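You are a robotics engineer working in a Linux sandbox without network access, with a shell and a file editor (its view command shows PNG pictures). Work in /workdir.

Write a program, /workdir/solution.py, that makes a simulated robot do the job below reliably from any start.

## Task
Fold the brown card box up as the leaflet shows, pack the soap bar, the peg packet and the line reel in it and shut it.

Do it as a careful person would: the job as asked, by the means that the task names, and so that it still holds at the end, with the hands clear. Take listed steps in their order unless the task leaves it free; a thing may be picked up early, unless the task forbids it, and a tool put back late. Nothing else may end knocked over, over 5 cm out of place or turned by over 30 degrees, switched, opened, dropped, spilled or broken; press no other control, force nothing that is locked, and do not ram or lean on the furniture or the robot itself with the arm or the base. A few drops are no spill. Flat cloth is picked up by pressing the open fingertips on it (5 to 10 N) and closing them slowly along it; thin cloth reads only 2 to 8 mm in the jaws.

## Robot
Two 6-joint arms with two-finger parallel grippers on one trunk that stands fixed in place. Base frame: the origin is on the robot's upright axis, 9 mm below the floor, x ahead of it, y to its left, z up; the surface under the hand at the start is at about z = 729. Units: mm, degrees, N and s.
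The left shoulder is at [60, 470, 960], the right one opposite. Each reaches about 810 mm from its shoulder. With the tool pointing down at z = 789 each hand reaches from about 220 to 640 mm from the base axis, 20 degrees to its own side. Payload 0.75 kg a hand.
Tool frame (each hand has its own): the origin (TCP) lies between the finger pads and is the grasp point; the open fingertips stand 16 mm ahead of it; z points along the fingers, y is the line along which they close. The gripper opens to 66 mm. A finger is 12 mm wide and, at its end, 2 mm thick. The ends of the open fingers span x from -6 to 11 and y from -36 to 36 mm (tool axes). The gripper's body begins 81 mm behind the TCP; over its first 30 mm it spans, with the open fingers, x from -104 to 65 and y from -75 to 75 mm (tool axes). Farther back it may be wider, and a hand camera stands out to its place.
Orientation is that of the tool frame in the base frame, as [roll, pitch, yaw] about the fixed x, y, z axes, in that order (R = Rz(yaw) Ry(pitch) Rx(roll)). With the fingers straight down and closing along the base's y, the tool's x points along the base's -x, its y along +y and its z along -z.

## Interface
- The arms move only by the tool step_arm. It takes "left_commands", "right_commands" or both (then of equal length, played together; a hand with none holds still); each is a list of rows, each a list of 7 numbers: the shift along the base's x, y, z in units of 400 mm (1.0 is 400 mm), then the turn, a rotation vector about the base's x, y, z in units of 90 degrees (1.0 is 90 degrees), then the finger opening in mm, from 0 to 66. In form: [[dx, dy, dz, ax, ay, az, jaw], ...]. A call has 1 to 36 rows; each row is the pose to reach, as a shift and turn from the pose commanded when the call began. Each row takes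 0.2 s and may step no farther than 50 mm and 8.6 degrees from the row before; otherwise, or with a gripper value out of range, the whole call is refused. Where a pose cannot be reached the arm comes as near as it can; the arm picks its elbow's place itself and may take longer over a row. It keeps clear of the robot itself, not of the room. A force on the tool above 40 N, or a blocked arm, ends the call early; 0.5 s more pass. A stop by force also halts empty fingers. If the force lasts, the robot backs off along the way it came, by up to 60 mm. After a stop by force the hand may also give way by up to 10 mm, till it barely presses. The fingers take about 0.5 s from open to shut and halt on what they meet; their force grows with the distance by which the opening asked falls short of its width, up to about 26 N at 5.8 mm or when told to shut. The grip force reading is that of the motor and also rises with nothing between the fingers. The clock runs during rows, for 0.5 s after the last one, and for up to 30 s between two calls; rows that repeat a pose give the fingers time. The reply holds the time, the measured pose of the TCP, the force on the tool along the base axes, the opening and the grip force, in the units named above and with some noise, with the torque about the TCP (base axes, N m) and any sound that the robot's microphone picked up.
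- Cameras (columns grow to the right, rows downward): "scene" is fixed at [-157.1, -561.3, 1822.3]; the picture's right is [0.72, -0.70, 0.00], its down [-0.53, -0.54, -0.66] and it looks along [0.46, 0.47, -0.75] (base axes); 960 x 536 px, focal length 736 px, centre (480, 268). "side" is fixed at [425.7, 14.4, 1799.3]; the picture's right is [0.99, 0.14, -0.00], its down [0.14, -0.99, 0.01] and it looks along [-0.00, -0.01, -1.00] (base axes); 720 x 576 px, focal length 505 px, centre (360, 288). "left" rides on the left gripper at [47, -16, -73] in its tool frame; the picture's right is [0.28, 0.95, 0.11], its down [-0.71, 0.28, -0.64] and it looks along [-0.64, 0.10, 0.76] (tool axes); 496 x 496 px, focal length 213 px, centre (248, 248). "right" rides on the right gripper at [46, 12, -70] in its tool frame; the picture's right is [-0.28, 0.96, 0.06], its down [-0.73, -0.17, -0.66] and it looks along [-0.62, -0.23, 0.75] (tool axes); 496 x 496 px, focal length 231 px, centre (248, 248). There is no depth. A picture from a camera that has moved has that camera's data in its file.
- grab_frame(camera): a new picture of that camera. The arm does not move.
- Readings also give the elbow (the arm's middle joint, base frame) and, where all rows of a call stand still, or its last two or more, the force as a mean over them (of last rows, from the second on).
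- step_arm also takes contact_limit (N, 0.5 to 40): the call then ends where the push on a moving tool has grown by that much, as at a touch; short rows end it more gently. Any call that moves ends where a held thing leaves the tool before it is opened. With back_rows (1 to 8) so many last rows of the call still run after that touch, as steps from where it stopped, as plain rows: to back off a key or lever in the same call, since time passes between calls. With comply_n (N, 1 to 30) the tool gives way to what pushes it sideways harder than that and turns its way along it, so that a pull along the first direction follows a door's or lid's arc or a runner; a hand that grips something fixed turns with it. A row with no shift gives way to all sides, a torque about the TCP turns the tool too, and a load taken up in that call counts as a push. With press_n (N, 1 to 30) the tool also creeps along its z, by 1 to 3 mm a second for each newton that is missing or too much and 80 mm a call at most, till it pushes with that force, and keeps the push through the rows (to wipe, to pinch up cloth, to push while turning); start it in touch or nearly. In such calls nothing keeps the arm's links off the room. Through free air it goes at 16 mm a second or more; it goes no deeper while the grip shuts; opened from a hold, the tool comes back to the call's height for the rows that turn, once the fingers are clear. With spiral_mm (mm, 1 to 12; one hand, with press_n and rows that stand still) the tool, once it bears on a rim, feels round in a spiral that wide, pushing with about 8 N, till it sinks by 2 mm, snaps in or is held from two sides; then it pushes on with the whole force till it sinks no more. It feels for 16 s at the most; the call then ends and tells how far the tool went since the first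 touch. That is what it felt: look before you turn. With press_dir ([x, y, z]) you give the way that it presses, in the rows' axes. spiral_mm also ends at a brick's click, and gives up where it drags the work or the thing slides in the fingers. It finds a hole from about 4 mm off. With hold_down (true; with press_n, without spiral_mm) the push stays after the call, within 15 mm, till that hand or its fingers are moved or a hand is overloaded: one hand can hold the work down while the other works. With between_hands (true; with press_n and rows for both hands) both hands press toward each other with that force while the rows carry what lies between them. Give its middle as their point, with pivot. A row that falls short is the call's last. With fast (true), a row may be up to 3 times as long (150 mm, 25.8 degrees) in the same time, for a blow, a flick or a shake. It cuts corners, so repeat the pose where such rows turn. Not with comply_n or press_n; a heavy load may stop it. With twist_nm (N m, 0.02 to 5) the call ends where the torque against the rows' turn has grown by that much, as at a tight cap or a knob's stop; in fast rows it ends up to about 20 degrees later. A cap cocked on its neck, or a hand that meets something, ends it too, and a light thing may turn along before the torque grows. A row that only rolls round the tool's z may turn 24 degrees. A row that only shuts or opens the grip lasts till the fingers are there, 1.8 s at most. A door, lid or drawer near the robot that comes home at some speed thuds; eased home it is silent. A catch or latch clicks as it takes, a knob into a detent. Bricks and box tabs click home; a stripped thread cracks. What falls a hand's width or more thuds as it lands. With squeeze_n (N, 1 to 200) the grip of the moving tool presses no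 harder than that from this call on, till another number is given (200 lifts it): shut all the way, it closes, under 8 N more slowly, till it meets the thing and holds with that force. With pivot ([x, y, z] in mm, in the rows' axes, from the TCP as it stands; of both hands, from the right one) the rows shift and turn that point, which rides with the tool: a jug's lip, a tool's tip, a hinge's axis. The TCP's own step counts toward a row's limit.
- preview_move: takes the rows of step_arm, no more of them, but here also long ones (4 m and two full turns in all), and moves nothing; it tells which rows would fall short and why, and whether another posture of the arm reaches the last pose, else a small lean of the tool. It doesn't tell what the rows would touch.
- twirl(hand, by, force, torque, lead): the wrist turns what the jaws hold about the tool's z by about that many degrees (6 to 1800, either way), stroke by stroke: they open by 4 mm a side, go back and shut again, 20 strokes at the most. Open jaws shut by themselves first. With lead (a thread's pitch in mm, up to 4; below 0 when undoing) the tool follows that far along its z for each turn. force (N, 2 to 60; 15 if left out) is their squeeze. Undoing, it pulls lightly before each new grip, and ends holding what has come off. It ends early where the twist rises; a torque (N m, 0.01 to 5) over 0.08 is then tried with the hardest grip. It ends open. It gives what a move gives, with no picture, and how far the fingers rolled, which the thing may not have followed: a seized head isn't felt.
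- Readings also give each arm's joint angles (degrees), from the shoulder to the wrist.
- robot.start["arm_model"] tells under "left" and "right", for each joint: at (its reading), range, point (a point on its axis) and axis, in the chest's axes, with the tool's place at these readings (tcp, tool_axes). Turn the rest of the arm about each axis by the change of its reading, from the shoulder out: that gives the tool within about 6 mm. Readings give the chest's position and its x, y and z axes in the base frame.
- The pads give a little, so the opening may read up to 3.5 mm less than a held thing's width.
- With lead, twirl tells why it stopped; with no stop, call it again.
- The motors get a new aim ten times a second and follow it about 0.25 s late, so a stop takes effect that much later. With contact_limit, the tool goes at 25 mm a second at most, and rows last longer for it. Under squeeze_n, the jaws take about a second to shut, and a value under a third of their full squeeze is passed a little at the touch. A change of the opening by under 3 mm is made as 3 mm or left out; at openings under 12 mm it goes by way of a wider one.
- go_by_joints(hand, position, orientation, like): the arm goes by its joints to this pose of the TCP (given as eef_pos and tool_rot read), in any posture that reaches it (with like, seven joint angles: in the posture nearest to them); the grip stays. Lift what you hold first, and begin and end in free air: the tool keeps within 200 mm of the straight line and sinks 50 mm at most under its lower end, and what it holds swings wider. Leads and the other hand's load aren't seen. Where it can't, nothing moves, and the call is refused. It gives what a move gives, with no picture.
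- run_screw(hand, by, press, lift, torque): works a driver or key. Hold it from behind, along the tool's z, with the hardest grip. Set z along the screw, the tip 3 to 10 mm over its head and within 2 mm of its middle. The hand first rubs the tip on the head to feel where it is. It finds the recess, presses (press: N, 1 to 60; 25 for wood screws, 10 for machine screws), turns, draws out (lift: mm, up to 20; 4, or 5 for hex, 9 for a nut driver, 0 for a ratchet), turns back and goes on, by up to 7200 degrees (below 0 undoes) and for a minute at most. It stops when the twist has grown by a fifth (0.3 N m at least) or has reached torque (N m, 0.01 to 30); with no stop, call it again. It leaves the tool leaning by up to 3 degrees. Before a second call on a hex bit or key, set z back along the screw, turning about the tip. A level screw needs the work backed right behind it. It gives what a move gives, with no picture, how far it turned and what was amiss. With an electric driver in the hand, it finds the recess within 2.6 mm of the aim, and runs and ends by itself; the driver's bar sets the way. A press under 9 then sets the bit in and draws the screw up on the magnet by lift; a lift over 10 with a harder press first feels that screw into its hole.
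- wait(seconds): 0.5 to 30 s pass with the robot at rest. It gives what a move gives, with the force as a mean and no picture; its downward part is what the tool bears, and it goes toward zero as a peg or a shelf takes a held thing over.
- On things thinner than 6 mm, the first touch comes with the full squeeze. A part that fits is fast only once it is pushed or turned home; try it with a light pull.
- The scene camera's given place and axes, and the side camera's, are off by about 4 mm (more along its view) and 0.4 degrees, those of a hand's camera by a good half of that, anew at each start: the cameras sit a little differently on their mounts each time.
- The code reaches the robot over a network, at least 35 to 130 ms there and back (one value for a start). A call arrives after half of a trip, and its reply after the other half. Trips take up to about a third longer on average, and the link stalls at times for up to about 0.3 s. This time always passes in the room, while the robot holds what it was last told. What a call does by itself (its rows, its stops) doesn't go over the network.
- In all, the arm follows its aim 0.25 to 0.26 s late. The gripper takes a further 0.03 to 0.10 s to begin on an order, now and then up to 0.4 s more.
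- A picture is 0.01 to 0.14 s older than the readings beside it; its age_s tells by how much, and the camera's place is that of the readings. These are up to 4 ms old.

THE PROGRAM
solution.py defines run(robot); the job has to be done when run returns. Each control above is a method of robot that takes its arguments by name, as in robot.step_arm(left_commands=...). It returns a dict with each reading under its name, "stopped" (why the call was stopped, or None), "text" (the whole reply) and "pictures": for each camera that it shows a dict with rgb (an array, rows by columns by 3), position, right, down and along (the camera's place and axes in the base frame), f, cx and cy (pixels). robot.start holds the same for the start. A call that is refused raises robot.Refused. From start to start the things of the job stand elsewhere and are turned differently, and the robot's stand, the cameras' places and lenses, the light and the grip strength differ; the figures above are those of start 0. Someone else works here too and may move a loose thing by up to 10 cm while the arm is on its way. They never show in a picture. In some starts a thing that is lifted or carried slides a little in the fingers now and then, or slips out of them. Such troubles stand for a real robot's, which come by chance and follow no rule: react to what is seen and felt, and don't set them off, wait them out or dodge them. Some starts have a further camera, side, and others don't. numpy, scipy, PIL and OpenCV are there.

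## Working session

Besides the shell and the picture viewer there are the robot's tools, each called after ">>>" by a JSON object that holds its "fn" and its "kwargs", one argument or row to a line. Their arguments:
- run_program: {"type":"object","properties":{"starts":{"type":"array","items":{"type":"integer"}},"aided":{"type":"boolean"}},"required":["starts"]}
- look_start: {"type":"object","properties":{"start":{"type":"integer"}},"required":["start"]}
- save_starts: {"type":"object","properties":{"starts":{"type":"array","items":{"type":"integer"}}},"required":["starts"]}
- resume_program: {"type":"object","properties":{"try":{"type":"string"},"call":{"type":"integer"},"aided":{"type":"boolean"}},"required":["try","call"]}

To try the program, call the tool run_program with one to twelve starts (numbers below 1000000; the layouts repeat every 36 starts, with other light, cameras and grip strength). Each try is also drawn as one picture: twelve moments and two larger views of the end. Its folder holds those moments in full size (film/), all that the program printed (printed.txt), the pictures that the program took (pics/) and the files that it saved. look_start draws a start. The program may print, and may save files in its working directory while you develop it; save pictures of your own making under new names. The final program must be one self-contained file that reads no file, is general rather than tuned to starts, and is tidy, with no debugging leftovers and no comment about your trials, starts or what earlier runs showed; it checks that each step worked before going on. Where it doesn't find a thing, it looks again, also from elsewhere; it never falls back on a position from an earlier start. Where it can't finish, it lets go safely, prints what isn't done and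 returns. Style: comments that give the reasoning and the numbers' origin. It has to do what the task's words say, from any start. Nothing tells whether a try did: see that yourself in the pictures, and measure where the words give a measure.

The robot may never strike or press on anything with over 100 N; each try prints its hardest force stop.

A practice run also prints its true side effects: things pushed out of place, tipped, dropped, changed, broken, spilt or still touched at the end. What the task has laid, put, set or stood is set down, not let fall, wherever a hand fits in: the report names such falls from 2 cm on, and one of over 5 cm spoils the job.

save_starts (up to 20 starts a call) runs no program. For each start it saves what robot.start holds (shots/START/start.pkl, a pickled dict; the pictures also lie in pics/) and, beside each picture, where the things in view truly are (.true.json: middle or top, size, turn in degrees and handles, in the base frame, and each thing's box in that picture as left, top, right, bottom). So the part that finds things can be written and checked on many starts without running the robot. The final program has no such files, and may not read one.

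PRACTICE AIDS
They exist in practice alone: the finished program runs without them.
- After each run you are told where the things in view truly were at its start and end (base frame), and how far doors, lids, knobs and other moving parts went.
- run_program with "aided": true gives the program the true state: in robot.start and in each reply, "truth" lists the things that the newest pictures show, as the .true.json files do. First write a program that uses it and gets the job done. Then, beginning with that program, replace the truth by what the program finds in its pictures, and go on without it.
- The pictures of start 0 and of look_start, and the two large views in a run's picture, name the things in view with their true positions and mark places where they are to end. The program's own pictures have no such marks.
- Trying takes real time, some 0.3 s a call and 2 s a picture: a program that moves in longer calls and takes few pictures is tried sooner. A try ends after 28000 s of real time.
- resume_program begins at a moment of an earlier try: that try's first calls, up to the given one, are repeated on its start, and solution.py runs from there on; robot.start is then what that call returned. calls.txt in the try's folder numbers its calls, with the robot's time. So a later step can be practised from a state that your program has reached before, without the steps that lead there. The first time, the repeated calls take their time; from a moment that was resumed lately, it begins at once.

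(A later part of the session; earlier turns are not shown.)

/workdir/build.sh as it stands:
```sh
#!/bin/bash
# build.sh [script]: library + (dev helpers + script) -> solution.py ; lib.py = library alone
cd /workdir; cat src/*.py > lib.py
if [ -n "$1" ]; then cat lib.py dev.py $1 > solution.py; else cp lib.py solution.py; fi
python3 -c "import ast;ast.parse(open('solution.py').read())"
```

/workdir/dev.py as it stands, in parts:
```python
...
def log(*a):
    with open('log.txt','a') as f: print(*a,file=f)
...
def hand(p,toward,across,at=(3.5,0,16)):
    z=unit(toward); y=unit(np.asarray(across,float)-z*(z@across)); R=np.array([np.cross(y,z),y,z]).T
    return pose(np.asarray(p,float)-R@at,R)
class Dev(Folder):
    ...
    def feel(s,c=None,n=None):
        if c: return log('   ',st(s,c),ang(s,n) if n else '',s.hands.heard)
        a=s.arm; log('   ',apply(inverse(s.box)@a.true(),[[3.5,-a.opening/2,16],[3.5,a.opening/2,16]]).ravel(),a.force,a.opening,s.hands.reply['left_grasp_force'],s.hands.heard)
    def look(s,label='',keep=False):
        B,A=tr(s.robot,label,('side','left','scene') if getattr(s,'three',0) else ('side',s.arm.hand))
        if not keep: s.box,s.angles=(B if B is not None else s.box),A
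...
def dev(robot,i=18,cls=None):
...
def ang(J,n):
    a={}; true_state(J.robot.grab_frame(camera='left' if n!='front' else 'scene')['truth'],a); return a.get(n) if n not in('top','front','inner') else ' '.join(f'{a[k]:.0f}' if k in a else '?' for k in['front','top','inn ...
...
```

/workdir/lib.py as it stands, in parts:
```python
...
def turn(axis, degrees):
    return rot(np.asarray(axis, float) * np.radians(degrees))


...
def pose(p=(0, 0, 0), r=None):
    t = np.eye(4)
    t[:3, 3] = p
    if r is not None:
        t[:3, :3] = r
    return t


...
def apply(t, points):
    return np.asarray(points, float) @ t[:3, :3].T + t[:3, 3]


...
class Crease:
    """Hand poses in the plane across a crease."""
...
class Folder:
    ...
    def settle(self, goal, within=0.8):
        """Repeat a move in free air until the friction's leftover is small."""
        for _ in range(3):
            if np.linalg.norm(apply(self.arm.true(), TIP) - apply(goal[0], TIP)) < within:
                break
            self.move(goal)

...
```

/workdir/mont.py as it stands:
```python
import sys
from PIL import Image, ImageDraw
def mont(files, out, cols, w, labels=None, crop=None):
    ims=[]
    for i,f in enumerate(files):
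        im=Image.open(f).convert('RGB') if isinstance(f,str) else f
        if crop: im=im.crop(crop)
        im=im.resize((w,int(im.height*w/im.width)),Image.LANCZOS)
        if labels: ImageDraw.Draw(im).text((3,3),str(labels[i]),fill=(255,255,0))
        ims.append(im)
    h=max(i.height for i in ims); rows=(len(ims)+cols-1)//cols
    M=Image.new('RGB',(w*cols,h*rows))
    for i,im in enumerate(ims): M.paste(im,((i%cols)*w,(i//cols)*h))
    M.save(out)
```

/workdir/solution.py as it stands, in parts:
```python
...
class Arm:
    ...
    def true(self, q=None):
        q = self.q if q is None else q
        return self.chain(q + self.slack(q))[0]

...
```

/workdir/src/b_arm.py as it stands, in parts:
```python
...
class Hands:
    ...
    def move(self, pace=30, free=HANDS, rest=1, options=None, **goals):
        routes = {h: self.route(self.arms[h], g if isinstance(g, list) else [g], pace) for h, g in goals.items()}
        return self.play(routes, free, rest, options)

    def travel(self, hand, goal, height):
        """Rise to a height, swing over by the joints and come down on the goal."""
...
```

```bash
cd /workdir && cat dev.py && cat x/f1.py && cat last.py && cat src/c_model.py
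```

```text
import pickle
np.set_printoptions(precision=1,suppress=True,linewidth=200)
def log(*a):
    with open('log.txt','a') as f: print(*a,file=f)
DOWN=np.diag([-1.,1,-1])
def draw(view,panels,place=None,s=2,col=(0,255,255),img=None):
    place=view.place if place is None else place
    im=cv2.resize(view.rgb,None,fx=s,fy=s,interpolation=cv2.INTER_CUBIC) if img is None else img
    e=Edges(view,place,panels,2)
    for p,sc in zip(e.pixel,e.score): cv2.circle(im,tuple(int(round(a)) for a in (p+.5)*s-.5),1,col if sc[1:4].max()>.3 else (255,0,0),-1)
    return im
OFFS={18:{'left':[-0.09,0.0,-0.1,0.5,0.29,2.3],'right':[0.09,0.15,-0.38,-0.18,0.47,-1.19]}}
NAMES={'front wall':'front','wall top':'top','inner wall':'inner','back wall':'back','lid':'lid','lid flap':'flap','left side':('side',-1),'right side':('side',1),'left lid wing':('wing',-1),'right lid wing':('wing',1),
 'left front ear':('ear',-1,-1),'right front ear':('ear',1,-1),'left back ear':('ear',-1,1),'right back ear':('ear',1,1)}
def short(n): return n if isinstance(n,str) else n[0][0]+''.join('+' if k>0 else '-' for k in n[1:])
MID={'base':(0,0),'front':(0,-114.8),'top':(0,-143.6),'inner':(0,-172),'back':(0,114.7),'lid':(0,224.4)}
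for s_ in (-1,1):
    MID['side',s_]=(122.1*s_,0); MID['ear',s_,-1]=(122.1*s_,-115.1); MID['ear',s_,1]=(122.1*s_,114.2)
def true_state(truth,A):
    C={}
    for t in truth:
        n=t['name'].replace('brown card box ','')
        if n in NAMES: A[NAMES[n]]=t['now']; C[NAMES[n]]=t['centre']
        if n=='brown card box': C['base']=t['centre']
    F=frames(A); ks=[k for k in C if k in MID and (CUT[k][0] in C or k=='base')]
    if len(ks)<3: return None,C
    p=np.array([apply(F[k],[*MID[k],0]) for k in ks]); q=np.array([C[k] for k in ks])
    r=Rotation.align_vectors(q-q.mean(0),p-p.mean(0))[0].as_matrix()
    if r[2,2]>np.cos(np.radians(.8)): r=turn(Z,heading(r[:,0]))
    return pose(q.mean(0)-r@p.mean(0),r),C
def tr(robot,label,cams=('side','scene'),A={}):
    T=[]
    for c in cams:
        r=robot.grab_frame(camera=c); T+=r['truth']
        from PIL import Image
        tr.n=getattr(tr,'n',0)+1; Image.fromarray(r['pictures'][c]['rgb']).save(f't{tr.n:03d}_{c}_{label}.png')
    B,C=true_state(T,A)
    log(getattr(robot,'n','')-len(cams),label,None if B is None else f'{B[:3,3]} yaw {heading(B[:3,0]):.1f} tilt {np.degrees(np.arccos(min(1,B[2,2]))):.0f}',' '.join(f'{short(n)}={A[n]:.1f}'+'?'*(n not in C) for n in PANELS if n in A and abs(A[n])>.6))
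    return B,dict(A)
def hand(p,toward,across,at=(3.5,0,16)):
    z=unit(toward); y=unit(np.asarray(across,float)-z*(z@across)); R=np.array([np.cross(y,z),y,z]).T
    return pose(np.asarray(p,float)-R@at,R)
class Dev(Folder):
    def note(s,*a): log('  #',*[short(k) if isinstance(k,tuple) and k in CUT else k for k in a])
    def feel(s,c=None,n=None):
        if c: return log('   ',st(s,c),ang(s,n) if n else '',s.hands.heard)
        a=s.arm; log('   ',apply(inverse(s.box)@a.true(),[[3.5,-a.opening/2,16],[3.5,a.opening/2,16]]).ravel(),a.force,a.opening,s.hands.reply['left_grasp_force'],s.hands.heard)
    def look(s,label='',keep=False):
        B,A=tr(s.robot,label,('side','left','scene') if getattr(s,'three',0) else ('side',s.arm.hand))
        if not keep: s.box,s.angles=(B if B is not None else s.box),A
class Tap:
    """robot wrapper: saves the program's state before each call, keyed by the last motion's time, for resume_program"""
    def __init__(s,robot): s.r=robot; s.start=robot.start; s.Refused=robot.Refused; s.J=None; s.last=None; s.n=0
    def save(s):
        if s.J is None or s.last is None or type(s.r).__name__=='Fake': return
        st=({h:dict(a.__dict__) for h,a in s.J.hands.arms.items()},{k:v for k,v in s.J.__dict__.items() if k not in ('robot','hands','arm','eyes') and not callable(v)},s.n,
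            {k:v for k,v in s.J.eyes.__dict__.items() if k not in ('robot','hands')} if hasattr(s.J,'eyes') else {})
        pickle.dump(st,open(key(s.last),'wb'))
    def __getattr__(s,n):
        def f(**k):
            s.n+=1; r=getattr(s.r,n)(**k)
            if 'left_eef_pos' in r: s.last=r
            return r
        return f
def key(r): return '/workdir/state/'+'_'.join(f'{a:.0f}' for a in [r['t'],*np.array(r['left_eef_pos'])/5])+'.pkl'
def dev(robot,i=18,cls=None):
    import glob
    robot=Tap(robot); J=(cls or Dev)(robot); robot.J=J
    if i in OFFS:
        for h in HANDS: J.hands.arms[h].error[:6]=OFFS[i][h]
    if robot.start['t']>1:
        me=np.array([robot.start['t'],*np.array(robot.start['left_eef_pos'])/5])
        f=min(glob.glob('/workdir/state/*'),key=lambda f:abs(np.array(f[15:-4].split('_'),float)-me)@[.2,1,1,1])
        arms,job,robot.n,eyes=pickle.load(open(f,'rb')); log('resumed',f[15:-4],me)
        for h in HANDS: J.hands.arms[h].__dict__.update(arms[h])
        J.__dict__.update(job)
        if eyes: J.eyes.__dict__.update(eyes)
    play=J.hands.play
    def play2(*a,**k): r=play(*a,**k); robot.save(); return r
    J.hands.play=play2
    J.fake=type(robot.r).__name__=='Fake'
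    return J

def run(robot):
    try: main(robot)
    except Failed as e: log('FAILED',e)
def ang(J,n):
    a={}; true_state(J.robot.grab_frame(camera='left' if n!='front' else 'scene')['truth'],a); return a.get(n) if n not in('top','front','inner') else ' '.join(f'{a[k]:.0f}' if k in a else '?' for k in['front','top','inner']+[('side',-1),('side',1),('ear',-1,-1),('ear',1,-1)]*(n=='front'))
def st(J,c):
    A=J.arm; t=apply(inverse(c.frame)@A.true(),[[c.corner,s*c.flip*A.opening/2,16] for s in (-1,1)])
    return f"in {t[0,1]:.1f},{t[0,2]:.1f} out {t[1,1]:.1f},{t[1,2]:.1f} ({heading(t[1,1:]):.1f}) F {A.force} o {A.opening} g {J.hands.reply[A.hand+'_grasp_force']}"
def main(robot):
    J=dev(robot); J.look('begin')
    if J.fake:
        J.box=pose([345,195,720],turn(Z,5)); J.look=lambda *a,**k:0; J.angles={('side',1):82,('side',-1):82,'front':50,'top':80,**{('ear',s,e):80 for s in (1,-1) for e in (1,-1)}}
    else: J.shift(1,pose([345,195,J.box[2,3]],turn(Z,5)))
    J.tuck()
# last.py pattern cols width [crop] : log + montage of the newest run's tNNN pictures
import sys,glob,os
from mont import *
d=max(glob.glob('/workdir/runs/*'),key=os.path.basename)
if os.path.exists(d+'/log.txt'): print(open(d+'/log.txt').read()[-9000:])
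if len(sys.argv)>1:
    f=sorted(sum([glob.glob(d+'/t*'+p+'*.png') for p in sys.argv[1].split(',')],[]))
    mont(f,'/workdir/v/a.png',int(sys.argv[2]),int(sys.argv[3]),[os.path.basename(x)[5:-4] for x in f],eval(sys.argv[4]) if len(sys.argv)>4 else None)
# ---------------------------------------------------------------- the blank

CARD = 2.8
HALF_U, HALF_V, WALL = 96.6, 89.1, 51.1
EAR_V = 85.7


def mirrored(half):
    return half + [(-u, v) for u, v in half[::-1]]


def die_cut():
    """name: (parent, point of the crease, its axis, outline), in the flat blank's frame."""
    cut = {
        "base": (None, (0, 0), X, mirrored([(96.6, -89.1), (96.6, 89.1)])),
        "front": ("base", (0, -89.1), -X, mirrored([(98, -140.2), (98, -96), (96.6, -89.1)])),
        "top": ("front", (0, -140.2), -X, mirrored([(93.5, -147), (93.5, -140.2)])),
        "inner": ("top", (0, -147), -X, mirrored([(36, -196.7), (38, -200), (70, -200), (72, -196.7), (91, -196.7), (93.5, -147)])),
        "back": ("base", (0, 89.1), X, mirrored([(96.6, 89.1), (96.6, 140.2)])),
        "lid": ("back", (0, 140.2), X, mirrored([(92.1, 140.2), (92.1, 308.6)])),
        "flap": ("lid", (0, 308.6), X, mirrored([(87.5, 308.6), (75.4, 351)])),
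    }
    for s in (-1, 1):
        cut["side", s] = ("base", (s * 96.6, 0), -s * Y, [(s * u, v) for u, v in [(96.6, -85.7), (147.7, -85.7), (147.7, 85.7), (96.6, 85.7)]])
        cut["wing", s] = ("lid", (s * 92.1, 224), -s * Y, [(s * u, v) for u, v in [(92.1, 146), (103, 149), (113, 156.5), (122, 167), (135, 193), (135, 284.8), (92.1, 301.5)]])
        for e in (-1, 1):
            cut["ear", s, e] = (("side", s), (s * 122, e * 85.7), e * X, [(s * u, e * v) for u, v in [(99.7, 85.7), (146, 85.7), (146, 125.5), (136, 145 - 0.7 * e), (99.7, 145 - 0.7 * e)]])
    return cut


CUT = die_cut()
PANELS = list(CUT)
SLOTS = [[(s * 36, -85.0), (s * 72, -85.0), (s * 72, -79.8), (s * 36, -79.8)] for s in (-1, 1)]


def inside(outline, points):
    """Which of the points (n by 2) lie in a polygon."""
    a = np.asarray(outline, float)
    b = np.roll(a, -1, 0)
    u, v = points[:, :1], points[:, 1:2]
    cross = (a[:, 1] > v) != (b[:, 1] > v)
    at = a[:, 0] + (v - a[:, 1]) * (b[:, 0] - a[:, 0]) / (b[:, 1] - a[:, 1] + 1e-12)
    return (cross & (u < at)).sum(1) % 2 == 1


def edge_samples(spacing=7):
    """Points on the cut edges and creases: panel number, place, outward normal, is it a crease."""
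    rows = []
    for k, name in enumerate(PANELS):
        _, point, axis, outline = CUT[name]
        for ring in [outline] + (SLOTS if name == "base" else []):
            ring, hole = np.array(ring, float), ring is not outline
            for a, b in zip(ring, np.roll(ring, -1, 0)):
                n = int(np.linalg.norm(b - a) / spacing)
                if n == 0:
                    continue
                places = a + (b - a) * ((np.arange(n) + 0.5) / n)[:, None]
                out = unit([b[1] - a[1], a[0] - b[0]])
                if inside(ring, places[:1] + 0.1 * out)[0] != hole:
                    out = -out
                for p in places:
                    beyond = [other for other in PANELS if other != name and inside(CUT[other][3], (p + 0.3 * out)[None])[0]]
                    if not beyond or beyond[0] == CUT[name][0]:
                        rows.append((k, *p, 0, *out, 0, bool(beyond)))
    rows = np.array(rows)
    return rows[:, 0].astype(int), rows[:, 1:4], rows[:, 4:7], rows[:, 7] > 0


EDGE_PANEL, EDGE_PLACE, EDGE_OUT, EDGE_CREASE = edge_samples()


def frames(angles):
    """Pose of each panel in the box's frame, for crease angles given by name."""
    out = {None: np.eye(4)}
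    for name, (parent, point, axis, _) in CUT.items():
        angle = angles.get(name, 0)
        out[name] = out[parent] @ about(np.array([*point, 0.0]), axis, angle) if angle else out[parent]
    return out


# ---------------------------------------------------------------- pictures

class View:
    def __init__(self, picture):
        self.rgb = np.ascontiguousarray(picture["rgb"])
        u, _, v = np.linalg.svd(np.array([picture["right"], picture["down"], picture["along"]], float).T)
        self.given = pose(picture["position"], u @ v)
        self.place = self.given.copy()
        self.f, self.centre = picture["f"], np.array([picture["cx"], picture["cy"]]) - 0.5
        r, g, b = cv2.split(np.log(self.rgb.astype(np.float32) + 12))
        self.tones = cv2.merge([(r + g + b) / 3, r - g, (r + g) / 2 - b])
        light = cv2.GaussianBlur(self.rgb[..., 0], (0, 0), 1)
        dark = (light < 0.36 * np.percentile(light, 85)).astype(np.uint8)
        self.dark = cv2.dilate(cv2.morphologyEx(dark, cv2.MORPH_OPEN, np.ones((7, 7), np.uint8)), np.ones((7, 7), np.uint8))

    def project(self, points, place=None):
        p = apply(inverse(self.place if place is None else place), points)
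        return self.centre + self.f * p[..., :2] / np.maximum(p[..., 2:], 5)

    def cast(self, pixels, z):
        """Where the pixels' rays meet the level plane at height z."""
        pixels = np.asarray(pixels, float)
        rays = np.concatenate([(pixels - self.centre) / self.f, np.ones_like(pixels[..., :1])], -1) @ self.place[:3, :3].T
        return self.place[:3, 3] + rays * (z - self.place[2, 3]) / np.minimum(rays[..., 2:], -1e-3)


def sample(image, pixels, outside=0):
    flat = pixels.reshape(len(pixels), -1, 2).astype(np.float32)
    got = cv2.remap(image, flat[..., 0], flat[..., 1], cv2.INTER_LINEAR, borderMode=cv2.BORDER_CONSTANT, borderValue=outside)
    return got.reshape(pixels.shape[:-1] + image.shape[2:])


def hidden(points, eye, panels, own=None):
    """Which points a panel hides from the eye."""
    out = np.zeros(len(points), bool)
    for k, name in enumerate(PANELS):
        back = inverse(panels[k])
        e, p = apply(back, eye), apply(back, points)
        test = np.flatnonzero((p[:, 2] * np.sign(e[2]) < -0.5) & (own != k))
        hit = p[test] + (e - p[test]) * (p[test, 2] / (p[test, 2] - e[2]))[:, None]
        out[test] |= inside(CUT[name][3], hit)
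    return out


def panel_poses(box, angles):
    f = frames(angles)
    return np.array([box @ f[name] for name in PANELS])


class Edges:
    """The box's edges that a view should show, and how well the picture backs each at each sideways offset."""

    def __init__(self, view, place, panels, reach, skip=()):
        eye = place[:3, 3]
        t = panels[EDGE_PANEL]
        mid = np.einsum("nij,nj->ni", t[:, :3, :3], EDGE_PLACE) + t[:, :3, 3]
        out, up = np.einsum("nij,nj->ni", t[:, :3, :3], EDGE_OUT), t[:, :3, 2]
        sight = unit(eye - mid)
        face = np.sign((sight * up).sum(1))
        pixel = view.project(mid, place)
        along = view.project(mid + np.cross(up, out), place) - pixel
        scale = np.linalg.norm(along, axis=1) + 1e-9
        along /= scale[:, None]
        normal = along[:, ::-1] * [1, -1]
        across = ((view.project(mid + out, place) - pixel) * normal).sum(1)
        thick = abs(((view.project(mid + up, place) - pixel) * normal).sum(1)) * CARD
        parent = panels[[PANELS.index(CUT[n][0] or n) for n in PANELS]][EDGE_PANEL][:, :3, 2]
        bent = EDGE_CREASE & ((parent * up).sum(1) < 0.94)
        rim = ~EDGE_CREASE & ((sight * out).sum(1) > 0) & (thick > 0.35)
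        lift = np.where(rim, 0, face * CARD / 2)
        self.local = EDGE_PLACE + lift[:, None] * Z
        pixel = view.project(mid + up * lift[:, None], place)
        size = view.rgb.shape[1::-1]
        keep = (apply(inverse(place), mid)[:, 2] > 25) & (pixel > 3).all(1) & (pixel < np.subtract(size, 4)).all(1)
        keep &= ~np.isin(EDGE_PANEL, [PANELS.index(n) for n in skip])
        keep &= ~EDGE_CREASE | bent | ((abs(across) > 0.3) & (face > 0))
        keep[keep] = ~hidden((mid + 2 * sight)[keep], eye, panels, EDGE_PANEL[keep])
        keep &= sample(view.dark, pixel[None], 1)[0] == 0
        self.index = np.flatnonzero(keep)
        self.view, self.reach = view, reach
        self.local, self.panel, self.pixel, self.normal = self.local[keep], EDGE_PANEL[keep], pixel[keep], normal[keep]
        self.weight = np.clip(scale[keep] * 7 / 6, 0.3, 1)
        self.offsets = np.arange(-reach, reach + 1.0)
        if not keep.any():
            self.score = np.zeros((0, len(self.offsets)))
            return
        rim, bent, crease = rim[keep], bent[keep], EDGE_CREASE[keep]
        span = np.arange(-reach - 9, reach + 10.0)
        run = np.linspace(-1, 1, 7) * np.clip(3.5 * scale[keep], 3, 7)[:, None]
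        grid = self.pixel[:, None, None] + span[:, None, None] * self.normal[:, None, None] + run[:, None, :, None] * along[keep][:, None, None]
        profile = sample(view.tones, grid).mean(2)
        blind = ndimage.maximum_filter1d(sample(view.dark, grid, 1).max(2), 5, 1) > 0
        slope = ndimage.gaussian_filter1d(profile, 1.2, 1, order=1)
        step = np.sqrt(((slope / [0.016, 0.0045, 0.008]) ** 2).sum(2))
        width = np.where(crease, 1.7 * abs(across[keep]), 0.5 * thick[keep])
        ridge = np.zeros_like(step)
        sigmas = np.array([1.0, 1.5, 2.2, 3.2])
        nearest = abs(np.log(width[:, None] / sigmas + 1e-9)).argmin(1)
        for k, sigma in enumerate(sigmas):
            line = profile[nearest == k, :, 0]
            smooth = ndimage.gaussian_filter1d(line, 0.7 * sigma, 1)
            d = int(round(2.2 * sigma))
            left, right = np.roll(smooth, d, 1) - smooth, np.roll(smooth, -d, 1) - smooth
            ridge[nearest == k] = np.maximum(0, np.minimum((left + right) / 2, 2 * np.minimum(left, right)))
        raw = np.where((crease & ~bent)[:, None], ridge / 0.022, np.where(rim[:, None], np.maximum(ridge / 0.04, np.minimum(0.6 * step, 1.5 + 0.02 * step)), step))
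        raw = ndimage.gaussian_filter1d(raw, 0.6, 1)
        score = raw ** 2 / (raw ** 2 + 3) * (raw / (ndimage.maximum_filter1d(raw, 7, 1) + 1e-6)) ** 4
        self.score = np.where(blind, 0.1, score)[:, 9:-9]

    def shift(self, place, panels):
        t = panels[self.panel]
        points = np.einsum("nij,nj->ni", t[:, :3, :3], self.local) + t[:, :3, 3]
        return ((self.view.project(points, place) - self.pixel) * self.normal).sum(1)


def align(views, scene, spread, skip=(), search=True, x=None):
    """Fit numbers x (prior: zero, give or take spread) so that the edges of scene(x) lie on those in the views.

    scene(x) gives the cameras' poses and the panels' poses.
    """
    spread = np.asarray(spread, float)
    n = len(spread)
    x = np.zeros(n) if x is None else np.asarray(x) / spread
    rng = np.random.default_rng(0)
    for reach in (36, 10, 6) if search else (10, 6):
        places, panels = scene(x * spread)
        edges = [Edges(v, p, panels, reach, skip) for v, p in zip(views, places)]
        columns = []
        for k in range(n):
            places, panels = scene((x + 0.01 * np.eye(n)[k]) * spread)
            columns.append(np.concatenate([e.shift(p, panels) for e, p in zip(edges, places)]) / 0.01)
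        jac = np.array(columns).T
        score, weight = np.concatenate([e.score for e in edges]), np.concatenate([e.weight for e in edges])
        if len(score) < 10:
            return x * spread, np.diag(spread ** 2), 0.0
        offsets, rows = edges[0].offsets, np.arange(len(score))
        d = np.zeros(n)
        if reach > 10:
            crowd = rng.normal(size=(600, n))
            crowd[0] = 0
            for blur in (6, 6, 4, 4, 2.5, 2.5, 1.5, 1.5):
                soft = ndimage.gaussian_filter1d(score, blur, 1, mode="nearest") * blur ** 0.5
                soft = (soft - soft.mean(1, keepdims=True)) * weight[:, None]
                soft[:, [0, -1]] = 0
                at = np.clip(np.rint(crowd @ jac.T).astype(int) + reach, 0, 2 * reach)
                merit = soft[rows, at].sum(1) - 0.25 * ((x + crowd) ** 2).sum(1)
                best = crowd[np.argsort(-merit)[:30]]
                shape = np.linalg.cholesky(np.linalg.inv(n * jac.T @ jac / len(jac) / blur ** 2 + 4 * np.eye(n)))
                crowd = np.r_[best, np.repeat(best, 15, 0) + rng.normal(size=(450, n)) @ shape.T]
            d = best[0]
        for sigma in {36: (3, 2.5, 2, 2), 10: (3, 2.5, 2, 2, 1.5, 1.5), 6: (1.5, 1.5, 1.2, 1.2, 1.2, 1.2)}[reach]:
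            near = score * np.exp(-0.5 * ((offsets - (jac @ d)[:, None]) / sigma) ** 2)
            total = near.sum(1)
            trust = 0.5 * weight * total ** 2 / (total ** 2 + 0.3) / sigma ** 2
            info = jac.T @ (jac * trust[:, None]) + np.eye(n)
            d = np.linalg.solve(info, jac.T @ (trust * (near @ offsets) / (total + 1e-9)) - x)
        x = x + d
    support = (weight * np.minimum(total, 1)).sum() / (weight.sum() + 5)
    return x * spread, np.linalg.inv(info) * np.outer(spread, spread), support


def nudge(t, x, centre=None):
    """Pose t shifted by x[:3] (mm) and turned by x[3:6] (degrees, base axes) about a centre."""
    centre = t[:3, 3] if centre is None else centre
    r = rot(np.radians(x[3:6]))
    return pose(centre + x[:3] - r @ centre, r) @ t
```

```bash
cd /workdir && python3 -c "
import json
d=json.load(open('shots/18/pics/000_side.true.json'))
for t in (d if isinstance(d,list) else d.get('things',d)): print(t)
" | cut -c1-400; ls runs/060_start18; cat runs/060_start18/log.txt | cut -c1-200; sed -n '/def tuck/,/def shift/p' runs/060_start18/solution.py; ls v | head -50
```

```text
{'name': 'brown card box', 'centre': [392.0, 46.0, 720.0], 'size': [193.0, 178.0, 3.0], 'yaw': -4.0, 'tilt': 0, 'foot_top_z': [718.0, 721.0], 'box': [318, 257, 427, 376]}
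{'name': 'soap bar', 'centre': [319.0, -212.0, 734.0], 'size': [82.0, 51.0, 23.0], 'yaw': 91.0, 'tilt': 0, 'foot_top_z': [722.0, 745.0], 'box': [202, 256, 251, 286]}
{'name': 'brown card box inside', 'top': [392.0, 48.0, 721.0], 'size': [166.0, 141.0], 'yaw': -4.0}
{'name': 'peg packet', 'centre': [422.0, -238.0, 734.0], 'size': [80.0, 39.0, 23.0], 'yaw': -42.0, 'tilt': 0, 'foot_top_z': [722.0, 746.0], 'box': [184, 305, 234, 354]}
{'name': 'line reel', 'centre': [489.0, -291.0, 734.0], 'size': [55.0, 55.0, 23.0], 'yaw': 123.0, 'tilt': 0, 'foot_top_z': [722.0, 745.0], 'box': [160, 351, 194, 384]}
{'name': 'small white tray', 'centre': [406.0, -248.0, 725.0], 'size': [140.0, 303.0, 13.0], 'yaw': -103.0, 'tilt': 0, 'foot_top_z': [718.0, 731.0], 'box': [144, 229, 264, 414]}
{'name': 'brown card box inner wall', 'centre': [381.0, -126.0, 720.0], 'handles': [[379.0, -143.0, 720.0]], 'moves': 'turns', 'axis': [-1.0, 0.07, 0.0], 'pivot': [382.0, -101.0, 720.0], 'now': -0.0, 'shut_open': [90.0, 0.0], 'box': [257, 255, 295, 362]}
{'name': 'brown card box left side', 'centre': [270.0, 54.0, 720.0], 'moves': 'turns', 'axis': [0.07, 1.0, 0.0], 'pivot': [296.0, 52.0, 720.0], 'now': 0.0, 'shut_open': [90.0, 0.0], 'box': [329, 229, 382, 258]}
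{'name': 'brown card box wall top', 'centre': [382.0, -97.0, 720.0], 'moves': 'turns', 'axis': [-1.0, 0.07, 0.0], 'pivot': [383.0, -94.0, 720.0], 'now': -0.0, 'shut_open': [90.0, 0.0], 'box': [285, 256, 299, 363]}
{'name': 'brown card box back wall', 'centre': [399.0, 161.0, 720.0], 'moves': 'turns', 'axis': [1.0, -0.07, 0.0], 'pivot': [398.0, 135.0, 720.0], 'now': -0.0, 'shut_open': [90.0, 0.0], 'box': [420, 268, 458, 378]}
{'name': 'brown card box left back ear', 'centre': [278.0, 168.0, 720.0], 'handles': [[289.0, 189.0, 720.0]], 'moves': 'turns', 'axis': [1.0, -0.07, 0.0], 'pivot': [275.0, 140.0, 720.0], 'now': 0.0, 'shut_open': [90.0, 0.0], 'box': [440, 240, 461, 267]}
{'name': 'brown card box front wall', 'centre': [384.0, -69.0, 720.0], 'moves': 'turns', 'axis': [-1.0, 0.07, 0.0], 'pivot': [386.0, -43.0, 720.0], 'now': -0.0, 'shut_open': [90.0, 0.0], 'box': [288, 254, 328, 367]}
{'name': 'brown card box left front ear', 'centre': [263.0, -61.0, 720.0], 'handles': [[271.0, -84.0, 720.0]], 'moves': 'turns', 'axis': [-1.0, 0.07, 0.0], 'pivot': [264.0, -31.0, 720.0], 'now': -0.0, 'shut_open': [90.0, 0.0], 'box': [296, 228, 332, 256]}
{'name': 'brown card box right side', 'centre': [514.0, 38.0, 720.0], 'moves': 'turns', 'axis': [-0.07, -1.0, 0.0], 'pivot': [488.0, 40.0, 720.0], 'now': 0.0, 'shut_open': [90.0, 0.0], 'box': [316, 367, 419, 405]}
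{'name': 'brown card box right front ear', 'centre': [506.0, -77.0, 720.0], 'handles': [[500.0, -99.0, 720.0]], 'moves': 'turns', 'axis': [-1.0, 0.07, 0.0], 'pivot': [509.0, -48.0, 720.0], 'now': -0.0, 'shut_open': [90.0, 0.0], 'box': [283, 366, 320, 395]}
{'name': 'brown card box right back ear', 'centre': [521.0, 152.0, 720.0], 'handles': [[518.0, 174.0, 720.0]], 'moves': 'turns', 'axis': [1.0, -0.07, 0.0], 'pivot': [520.0, 124.0, 720.0], 'now': 0.0, 'shut_open': [90.0, 0.0], 'box': [416, 378, 451, 406]}
calls.txt
film
film.png
log.txt
pics
printed.txt
solution.py
t001_side_begin.png
t002_left_begin.png
t003_side_tucked.png
t004_left_tucked.png
t005_side_free.png
t006_left_free.png
resumed 722_95_69_160 [722.4  95.4  68.8 160.1]
385 begin [380.  356.  719.8] yaw -5.2 tilt 0 front=58.1 inner=73.5 s-=84.0 e--=87.5 e-+=77.7 s+=81.7 e+-=87.5 e++=79.1
  # crease front 5.0 (0, -1)
    in 27.6,65.4 out 35.8,46.7 (52.5) F [  7.1 -10.8  -7.4] o 20.4 g 0.1 [58.1, -0.4, 73.5] 
    in -9.4,61.9 out 4.4,46.9 (84.7) F [ 5.7 -8.6 -4.3] o 20.4 g 0.6 [64.1, 0.4, 87.1] 
    in -27.0,59.4 out -9.9,48.3 (101.6) F [ 4.9 -8.6 -1. ] o 20.4 g 0.2 [72.4, 1.5, 98.1] 
    in -43.1,56.2 out -24.1,47.9 (116.7) F [ 5.7 -5.7  1.1] o 20.7 g 0.9 [83.8, 1.9, 104.2] 
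    in -47.8,43.9 out -26.9,39.3 (124.3) F [ 2.4 -0.4  9.8] o 21.4 g 3.7 [90.0, 9.1, 125.1] 
    in -42.4,24.9 out -21.3,25.1 (130.3) F [ 3.4  4.1 20.8] o 21.1 g 7.9 [90.4, 30.0, 125.6] 
    in -29.6,21.7 out -19.1,21.8 (131.2) F [-1.4  1.2 -4.4] o 10.5 g 19.8 [90.6, 50.5, 123.9] 
    in -27.9,21.5 out -20.1,21.6 (133.0) F [-1.3  1.7  3.4] o 7.8 g 33.1 [90.6, 57.2, 122.1] 
    in -27.5,20.5 out -18.7,21.4 (131.2) F [ 3.  -3.  14.2] o 8.8 g 33.0 [90.5, 58.8, 120.6] 
    in -28.4,19.4 out -17.4,21.8 (128.6) F [ 3.5 -5.9 10.2] o 11.2 g 33.1 [90.5, 59.2, 120.2] 
    in -29.1,17.7 out -14.8,22.4 (123.6) F [ 0.3 -5.6 14.4] o 15.0 g 32.8 [90.5, 59.3, 120.1] 
    in -30.3,15.8 out -13.5,23.3 (120.0) F [ 1.1 -6.5 14.8] o 18.4 g 32.7 [90.5, 59.4, 120.1] 
412 tucked [379.2 379.6 719.7] yaw -5.7 tilt 0 front=90.5 top=59.4 inner=120.1 s-=87.9 e--=90.0 e-+=77.6 s+=87.9 e+-=87.5? e++=79.0
415 free [378.4 374.9 719.7] yaw -5.3 tilt 0 front=70.9 top=30.9 inner=84.0 s-=86.3 e--=87.2 e-+=77.6 s+=86.3 e+-=87.5? e++=79.0
    def tuck(self, opening=20, drift=22):
        """Set the jaws on the front wall's top like a fork, push it upright and sink down astride it."""
        front = self.angle("front")
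        slope = front + self.angle("top") + self.angle("inner")
        first = np.clip(slope - 215, -66, -40)

        def held(c, wall, lean, depth, away, opening=opening, jaw=None):
            corner = polar(WALL, wall, CARD / 2) + polar(7.8, wall + self.angle('top')) - [away, 0]
            return c.hand(corner + polar(depth, lean - 90), lean, opening, 1, jaw)

        def roll(c):
            keys = np.array([[front, first, 11, 0], [76, -38, 14, drift / 2], [88, -24, 19, drift], [90, -12, 30, drift - 1], [90, 0, 44, drift - 1]])
            return [held(c, *[np.interp(i, [0, 6, 12, 16, 20], k) for k in keys.T]) for i in range(21)]

        grip = lambda c, lean, jaw=0, z=19: c.hand([-drift - 3, z], lean, 0, 0, jaw)
        c = self.crease("front", lambda c: roll(c) + [grip(c, 15), grip(c, 30)])
        self.travel(held(c, front, first, -15, -5))
        self.move([held(c, front, first, 3, -5)])
        self.feel(c, "front")
        for k in range(5):
            self.move(roll(c)[1 + 4 * k:5 + 4 * k], 20, True, 0)
            self.feel(c, "front")
        self.move([grip(c, 0)] * 4, 20, True)
        self.feel(c, "front")
        self.arm.push = -8 * Z
        for lean in (0, 6, 12, 18, 24):
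            self.move([grip(c, lean)] * 3, 20, True)
            self.feel(c, "front")
        self.look("tucked", keep=True)
        self.arm.push = 0 * Z
        self.move([grip(c, 0), grip(c, 0, 30), grip(c, 0, 30), grip(c, 0, 30, 90)])
        self.look("free")

    def shift(self, s, target):
a.png
b.png
```

```bash
cd /workdir
for r in 055 056 057 058; do echo == $r; cut -c1-150 runs/${r}_start18/log.txt | grep -v "# crease" | tail -n 12; done
```

```text
== 055
resumed 743_75_60_151 [743.3  75.2  60.4 151.3]
== 056
resumed 743_75_60_151 [743.3  75.2  60.4 151.3]
    in -7.6,20.7 out 0.6,20.7 (88.4) F [-2.4  4.6 12.1] o 8.2 g 32.0 [90.6, 55.4, 123.4] 
    in -6.1,40.5 out 2.1,40.5 (87.1) F [-0.8  0.1 -7.2] o 8.2 g 26.9 [90.6, 57.1, 122.1] 
    in -9.1,39.8 out -0.9,39.8 (91.4) F [ 4.  -1.8  1.1] o 8.2 g 26.8 [90.6, 57.8, 121.5] 
    in -10.2,33.2 out -2.1,34.3 (93.5) F [ 7.8 -4.9 -1.7] o 8.2 g 28.0 [90.5, 58.9, 120.5] 
FAILED the left arm does not reach [373. 306. 777.] [  19.   22.  124.   28.   34. -174.]
== 057
    in -10.5,55.1 out 8.0,47.2 (80.3) F [ 7.4 -6.5 -5.2] o 20.1 g 0.1 [67.4, 27.8, 86.5] 
    in -27.6,55.9 out -8.7,48.9 (100.1) F [ 6.5 -5.7 -4.7] o 20.1 g 0.2 [67.4, 27.7, 86.4] 
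    in -44.7,55.3 out -25.3,50.0 (116.8) F [ 7.4 -6.  -3.7] o 20.1 g 0.4 [67.6, 27.7, 86.1] 
    in -44.7,53.6 out -24.6,53.8 (114.5) F [-4.  -1.9 24.1] o 20.1 g 0.2 [67.6, 31.0, 87.6] 
    in -31.8,50.7 out -31.8,50.7 (122.1) F [-4.5  2.2  3. ] o 0.0 g 25.7 [58.7, 28.9, 84.8] 
    in -34.1,39.6 out -34.1,39.6 (130.7) F [ 0.9 -0.6  4.7] o 0.0 g 25.8 [40.8, 28.8, 84.8] 
    in -35.3,35.9 out -35.3,35.9 (134.6) F [ 2.5 -2.1  4.1] o 0.0 g 25.7 [35.7, 28.8, 84.8] 
    in -35.7,32.1 out -35.7,32.1 (138.0) F [ 1.3 -1.6  5. ] o 0.0 g 25.7 [30.6, 28.5, 84.8] 
    in -36.1,31.5 out -36.1,31.5 (139.0) F [ 1.3 -1.6  4.3] o 0.0 g 25.4 [31.5, 28.3, 84.8] 
    in -35.5,31.1 out -35.5,31.1 (138.8) F [ 1.2 -1.2  4.1] o 0.0 g 25.6 [31.0, 28.3, 84.8] 
443 tucked [390.9 474.7 719.8] yaw -8.2 tilt 0 front=31.0 top=28.3 inner=84.8 s-=84.0 e--=86.8 e-+=77.6 s+=81.6 e+-=84.7 e++=78.9
446 free [391.1 477.8 719.8] yaw -8.3 tilt 0 front=48.1 top=28.3 inner=84.8 s-=84.0 e--=86.8 e-+=77.6 s+=81.6 e+-=84.7? e++=78.9
== 058
    in -10.3,61.3 out 3.4,46.2 (85.8) F [ 5.7 -8.8 -4.4] o 20.4 g 0.5 [61.1, 0.1, 86.7] 
    in -29.7,57.3 out -12.7,46.1 (105.4) F [ 4.7 -8.  -2.3] o 20.4 g 1.2 [75.7, 2.0, 103.4] 
    in -46.1,55.1 out -28.0,47.3 (120.6) F [ 0.5 -1.1 -0.9] o 19.7 g 0.2 [88.2, 0.5, 106.4] 
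    in -48.4,44.5 out -28.3,44.5 (122.4) F [ 1.8  0.4 11.7] o 20.1 g 2.2 [90.0, 9.6, 121.2] 
    in -41.9,44.7 out -24.2,44.8 (118.4) F [-5.6  4.4  3.6] o 17.7 g 33.1 [89.9, 10.6, 123.6] 
    in -41.3,44.0 out -24.6,44.1 (119.1) F [ 0.9  0.6 18.4] o 16.7 g 33.0 [90.1, 10.4, 126.3] 
    in -39.2,42.2 out -24.3,44.1 (118.8) F [ 2.3 -2.2 24.5] o 15.0 g 32.8 [90.5, 18.4, 127.9] 
    in -37.4,41.3 out -23.3,44.9 (117.4) F [ 2.2 -3.5 17.9] o 14.6 g 33.1 [90.5, 26.9, 127.1] 
    in -35.9,40.1 out -22.6,45.3 (116.5) F [-1.6 -3.1 24.8] o 14.3 g 33.1 [90.5, 35.8, 125.6] 
    in -34.2,39.2 out -22.0,45.9 (115.6) F [-0.2 -6.1 24.2] o 13.9 g 33.1 [90.5, 45.4, 124.4] 
410 tucked [384.9 381.2 719.9] yaw -5.2 tilt 0 front=90.5 top=46.1 inner=124.3 s-=87.4 e--=89.9 e-+=77.7 s+=87.4 e+-=89.9 e++=79.0
413 free [384.9 387.7 719.8] yaw -5.4 tilt 0 front=66.2 top=22.8 inner=89.0 s-=84.3 e--=86.8 e-+=77.7 s+=84.3 e+-=85.8 e++=79.0
```

```bash
cd /workdir && cat > x/g1.py <<'E'
def main(robot):
    J=dev(robot); H=J.hands; L,R=H.left,H.right
    if J.fake:
        J.box=pose([379,377,720],turn(Z,-5)); J.look=lambda *a,**k:0; J.angles={'front':90,'top':57,'inner':122}
        J.travel(Crease(J.box,J.angles,'front',0,0,-1).hand([-3,20],0,0))
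    J.look('begin')
    L.push=0*Z
    d=np.array([0,-230,0.])
    J.move([(pose(d)@L.true(),0)],15)
    J.look('moved')
    if J.fake: J.box=pose(d)@J.box
    c=Crease(J.box,J.angles,'front',0,0,-1)
    J.feel(c,'front')
    at=lambda z:(hand(apply(J.box,[-70,-89.1+8,z]),[.6,.66,-.45],[-.74,.67,0],(8.5,0,14)),0)
    log(at(0)[0][:3,0])
    J.arm=R
    H.travel('right',at(70),820); log(R.q,H.reply['text'][-300:] if 'short' in H.reply['text'] else '')
    J.settle(at(62)); J.feel()
    H.move(left=[(L.true(),12)]*3,options={'squeeze_n':200}); J.arm=L; J.feel(c,'front'); J.arm=R
    J.move(at(55),3,True); J.feel(); J.look('touch',keep=True)
    for f in (5,10,15,20,25):
        R.push=-f*Z; J.move([at(54)]*2,3,True); J.feel(); log(ang(J,'front'))
    J.look('pressed',keep=True)
    H.move(left=[(L.true(),0)]*5,options={'squeeze_n':8}); J.arm=L; J.feel(c,'front'); J.arm=R
    R.push=0*Z; J.move(at(80)); log(ang(J,'front'))
    H.move(left=[(L.true(),30)]*3+[(pose(80*Z)@L.true(),30)]); J.look('free')
E
./build.sh x/g1.py; python3 fake.py 18 | tail -5; cut -c1-200 /tmp/fk/log.txt | head -20
```

```text
18 ok 14 28
    in -3.0,20.0 out -3.0,20.0 (98.7) F [ 1.1 -0.5  0. ] o 0.0 g 0.1 -0 -0 -0 0 0 -0 -0 
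[-0.3 -0.3 -0.9]
[  73.8   42.7  102.4 -134.9   33.4  154. ] 
    [-67.6 -77.9  65.5 -67.6 -77.9  65.5] [ 0.3 -0.4 -1.1] 0.0 0.1 
    in -9.0,20.0 out 3.0,20.0 (81.6) F [ 1.1 -0.5  0. ] o 12.0 g 0.1 -0 -0 -0 0 0 -0 -0 
    [-67.6 -77.9  58.5 -67.6 -77.9  58.5] [ 0.3 -0.4 -1.1] 0.0 0.1 
    [-68.7 -80.7  49.  -68.7 -80.7  49. ] [ 0.3 -0.4 -1.1] 0.0 0.1 
-0 -0 -0 0 0 -0 -0
    [-71.2 -83.9  38.9 -71.2 -83.9  38.9] [ 0.3 -0.4 -1.1] 0.0 0.1 
-0 -0 -0 0 0 -0 -0
    [-73.5 -88.2  28.6 -73.5 -88.2  28.6] [ 0.3 -0.4 -1.1] 0.0 0.1 
-0 -0 -0 0 0 -0 -0
    [-75.8 -92.8  18.3 -75.8 -92.8  18.3] [ 0.3 -0.4 -1.1] 0.0 0.1 
-0 -0 -0 0 0 -0 -0
    [-78.1 -97.7   8.1 -78.1 -97.7   8.1] [ 0.3 -0.4 -1.1] 0.0 0.1 
-0 -0 -0 0 0 -0 -0
    in -3.0,20.0 out -3.0,20.0 (98.7) F [ 1.1 -0.5  0. ] o 0.0 g 0.1 -0 -0 -0 0 0 -0 -0 
-0 -0 -0 0 0 -0 -0
```

>>> {"fn": "resume_program", "kwargs": {
  "try": "060_start18",
  "call": 403,
  "aided": true
}}

```text
start 18: the program ran to its end; ended at 782 s after 35 calls; force stops 3, the hardest at 40 N; side effects: none; picture: runs/065_start18/film.png
truly, at the start (base frame, mm): brown card box middle [392.0, 46.0, 720.0], turned -4.0 degrees; soap bar middle [319.0, -212.0, 734.0], turned 91.0 degrees; brown card box inside top [392.0, 48.0, 721.0], turned -4.0 degrees; peg packet middle [422.0, -238.0, 734.0], turned -42.0 degrees; line reel middle [489.0, -291.0, 734.0], turned 123.0 degrees; small white tray middle [406.0, -248.0, 725.0], turned -103.0 degrees; brown card box inner wall middle [381.0, -126.0, 720.0], turned to -0.0 degrees (shut 90.0, open 0.0); brown card box left side middle [270.0, 54.0, 720.0], turned to 0.0 degrees (shut 90.0, open 0.0); brown card box wall top middle [382.0, -97.0, 720.0], turned to -0.0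 degrees (shut 90.0, open 0.0); brown card box back wall middle [399.0, 161.0, 720.0], turned to -0.0 degrees (shut 90.0, open 0.0); brown card box left back ear middle [278.0, 168.0, 720.0], turned to 0.0 degrees (shut 90.0, open 0.0); brown card box front wall middle [384.0, -69.0, 720.0], turned to -0.0 degrees (shut 90.0, open 0.0); brown card box left front ear middle [263.0, -61.0, 720.0], turned to -0.0 degrees (shut 90.0, open 0.0); brown card box right side middle [514.0, 38.0, 720.0], turned to 0.0 degrees (shut 90.0, open 0.0); brown card box right front ear middle [506.0, -77.0, 720.0], turned to -0.0 degrees (shut 90.0, open 0.0); brown card box right back ear middle [521.0, 152.0, 720.0], turned to 0.0 degrees (shut 90.0, open 0.0)
truly, at the end (base frame, mm): brown card box middle [377.0, 194.0, 722.0], turned 1.0 degrees; soap bar middle [319.0, -212.0, 734.0], turned 91.0 degrees; brown card box inside top [377.0, 196.0, 723.0], turned 1.0 degrees; peg packet middle [422.0, -238.0, 734.0], turned -42.0 degrees; line reel middle [489.0, -291.0, 734.0], turned 123.0 degrees; brown card box wall top middle [378.0, 101.0, 777.0], turned to 32.2 degrees (shut 90.0, open 0.0); brown card box inner wall middle [378.0, 124.0, 767.0], turned to 93.5 degrees (shut 90.0, open 0.0); brown card box front wall middle [378.0, 102.0, 748.0], turned to 82.8 degrees (shut 90.0, open 0.0); brown card box left front ear middle [309.0, 107.0, 750.0], turned to 88.8 degrees (shut 90.0, open 0.0); brown card box right side middle [474.0, 196.0, 747.0], turned to 87.1 degrees (shut 90.0, open 0.0); brown card box left side middle [279.0, 193.0, 747.0], turned to 87.1 degrees (shut 90.0, open 0.0); brown card box right back ear middle [445.0, 286.0, 747.0], turned to 78.9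 degrees (shut 90.0, open 0.0); brown card box left back ear middle [305.0, 285.0, 747.0], turned to 77.5 degrees (shut 90.0, open 0.0); brown card box back wall middle [375.0, 309.0, 720.0], turned to 0.8 degrees (shut 90.0, open 0.0); brown card box lid middle [374.0, 418.0, 720.0], turned to 0.2 degrees (shut 90.0, open 0.0); brown card box right lid wing middle [485.0, 423.0, 721.0], turned to 0.1 degrees (shut 90.0, open 0.0)
truly, parts that move: brown card box inner wall turns from 90 (shut) to 0 (open) degrees: -0 at the start, -0 to 122.1 on the way, 93.5 at the end; brown card box left side turns from 90 (shut) to 0 (open) degrees: 0 at the start, 0 to 87.9 on the way, 87.1 at the end; brown card box wall top turns from 90 (shut) to 0 (open) degrees: -0 at the start, -0 to 59.7 on the way, 32.2 at the end; brown card box back wall turns from 90 (shut) to 0 (open) degrees: -0 at the start, -1.3 to 1.5 on the way, 0.8 at the end; brown card box left back ear turns from 90 (shut) to 0 (open) degrees: 0 at the start, 0 to 77.6 on the way, 77.5 at the end; brown card box front wall turns from 90 (shut) to 0 (open) degrees: -0 at the start, -0 to 90.6 on the way, 82.8 at the end; brown card box left front ear turns from 90 (shut) to 0 (open) degrees: -0 at the start, -0 to 90 on the way, 88.8 at the end; brown card box right side turns from 90 (shut) to 0 (open) degrees: 0 at the start, 0 to 87.9 on the way, 87.1 at the end
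MOVE 750.1 None ['right hand out of reach, approached as far as the arm can: row 15 (row 15: the arm would meet the other arm; short by 5.0 mm and 1.0 degrees)']
MOVE 752.9 stopped in row 12 (right hand): the force on the tool passed its limit at 40 N (the readings are from after the stop) (hand on the other arm); the commanded pose is now the measured one []
MOVE 755.0 stopped in row 8 (right hand): the force on the tool passed its limit at 40 N (the readings are from after the stop) (hand on the other arm); the commanded pose is now the measured one []
MOVE 757.3 stopped in row 9 (right hand): the force on the tool passed its limit at 40 N (the readings are from after the stop) (hand on the other arm); the commanded pose is now the measured one []
MOVE 770.3 None ["right hand out of reach, approached as far as the arm can: row 16 (row 16: the arm would meet the robot's body; short by 5.0 mm and 1.0 degrees)"]
MOVE 771.5 None ["right hand out of reach, approached as far as the arm can: row 1 (row 1: the arm would meet the robot's body; short by 13.0 mm and 1.0 degrees)"]
MOVE 772.4 None ["right hand out of reach, approached as far as the arm can: row 1 (row 1: the arm would meet the robot's body; short by 11.0 mm and 2.0 degrees)"]
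MOVE 773.2 None ["right hand out of reach, approached as far as the arm can: row 1 (row 1: the arm would meet the robot's body; short by 11.0 mm and 2.0 degrees)"]
MOVE 774.0 None ["right hand out of reach, approached as far as the arm can: row 1 (row 1: the arm would meet the robot's body; short by 11.0 mm and 2.0 degrees)"]
MOVE 774.9 None ["right hand out of reach, approached as far as the arm can: row 1 (row 1: the arm would meet the robot's body; short by 11.0 mm and 2.0 degrees)"]
```

```bash
cd /workdir && python3 last.py side,left,right 4 400 | cut -c1-190 | grep -v "# crease"; cat $(ls -d runs/* | tail -1)/printed.txt | cut -c1-300
```

```text
resumed 741_76_58_151 [741.2  75.7  58.2 151.4]
403 begin [379.  376.8 720.3] yaw -5.6 tilt 0 front=90.6 top=57.4 inner=121.9 s-=87.6 e-+=77.6 s+=87.6 e++=79.0
406 moved [378.  148.5 720.1] yaw -5.4 tilt 0 front=90.5 top=58.4 inner=120.9 s-=87.8 e-+=77.6 s+=87.8 e++=79.0
    in -7.6,20.4 out 0.2,20.4 (89.3) F [-7.4  9.2  1.5] o 7.8 g 32.7 90 58 121 88 88 ? ? 
[-0.3 -0.3 -0.9]
[  63.9   32.2  102.8 -101.4   42.1  122.8] r as the arm can: row 15 (row 15: the arm would meet the other arm; short by 5.0 mm and 1.0 degrees)
right joints allow a turn about the tool's z of: [50.0, -300.0]
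chest position: [0.1, -0.0, 960.0]
chest axes: [[1.0, 0.0, 0.0], [0.0, 1.0, 0.0], [0.0, 0.0, 1.0]]
stops so far: 2, the hardest at 49 N
    [  51.  -142.8  134.2   51.  -142.8  134.2] [ 0.5 -1.7  1.3] 0.0 33.3 
    in -40.9,19.2 out -28.8,18.5 (147.3) F [ 4.  -7.   1.5] o 12.2 g 4.7 90 51 122 88 88 ? ? 
    [-65.  -81.8  56.1 -65.  -81.8  56.1] [-2.2 -8.6  5.3] 0.0 3.4 
417 touch [378.  190.3 720.2] yaw -1.4 tilt 0 front=90.5 top=55.1 inner=120.7 s-=87.8 e--=89.9 e-+=77.6 s+=87.8 e++=79.0
    [-65.  -81.8  56.1 -65.  -81.8  56.1] [-3.  -7.9  4.7] 0.0 3.3 
90 55 121 88 88 90 ?
    [-65.  -81.8  56.1 -65.  -81.8  56.1] [-2.2 -8.8  5.6] 0.0 3.5 
90 55 121 88 88 90 ?
    [-65.  -81.8  56.1 -65.  -81.8  56.1] [-2.3 -8.3  4.3] 0.0 3.4 
90 55 121 88 88 90 ?
    [-65.  -81.8  56.1 -65.  -81.8  56.1] [-2.7 -8.9  5.1] 0.0 4.0 
90 55 121 88 88 90 ?
    [-65.  -81.8  56.1 -65.  -81.8  56.1] [-2.8 -8.7  5.2] 0.0 3.4 
90 55 121 88 88 90 ?
429 pressed [378.  190.3 720.2] yaw -1.4 tilt 0 front=90.5 top=55.1 inner=120.7 s-=87.8 e--=89.9 e-+=77.6 s+=87.8 e++=79.0
    in -60.1,10.1 out -50.0,9.0 (169.8) F [ 4.  -6.2  0.1] o 10.2 g 6.2 90 57 121 88 88 90 ? 
90 58 120 88 88 90 ?
436 free [376.7 193.6 725.3] yaw 0.8 tilt 3 front=84.0 top=32.4 inner=96.0 back=1.5 lid=1.1 s-=87.1 e--=89.0 e-+=77.6 s+=87.1 e++=78.9

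MOVE 750.1 None ['right hand out of reach, approached as far as the arm can: row 15 (row 15: the arm would meet the other arm; short by 5.0 mm and 1.0 degrees)']
MOVE 752.9 stopped in row 12 (right hand): the force on the tool passed its limit at 40 N (the readings are from after the stop) (hand on the other arm); the commanded pose is now the measured one []
MOVE 755.0 stopped in row 8 (right hand): the force on the tool passed its limit at 40 N (the readings are from after the stop) (hand on the other arm); the commanded pose is now the measured one []
MOVE 757.3 stopped in row 9 (right hand): the force on the tool passed its limit at 40 N (the readings are from after the stop) (hand on the other arm); the commanded pose is now the measured one []
MOVE 770.3 None ["right hand out of reach, approached as far as the arm can: row 16 (row 16: the arm would meet the robot's body; short by 5.0 mm and 1.0 degrees)"]
MOVE 771.5 None ["right hand out of reach, approached as far as the arm can: row 1 (row 1: the arm would meet the robot's body; short by 13.0 mm and 1.0 degrees)"]
MOVE 772.4 None ["right hand out of reach, approached as far as the arm can: row 1 (row 1: the arm would meet the robot's body; short by 11.0 mm and 2.0 degrees)"]
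MOVE 773.2 None ["right hand out of reach, approached as far as the arm can: row 1 (row 1: the arm would meet the robot's body; short by 11.0 mm and 2.0 degrees)"]
MOVE 774.0 None ["right hand out of reach, approached as far as the arm can: row 1 (row 1: the arm would meet the robot's body; short by 11.0 mm and 2.0 degrees)"]
MOVE 774.9 None ["right hand out of reach, approached as far as the arm can: row 1 (row 1: the arm would meet the robot's body; short by 11.0 mm and 2.0 degrees)"]
```

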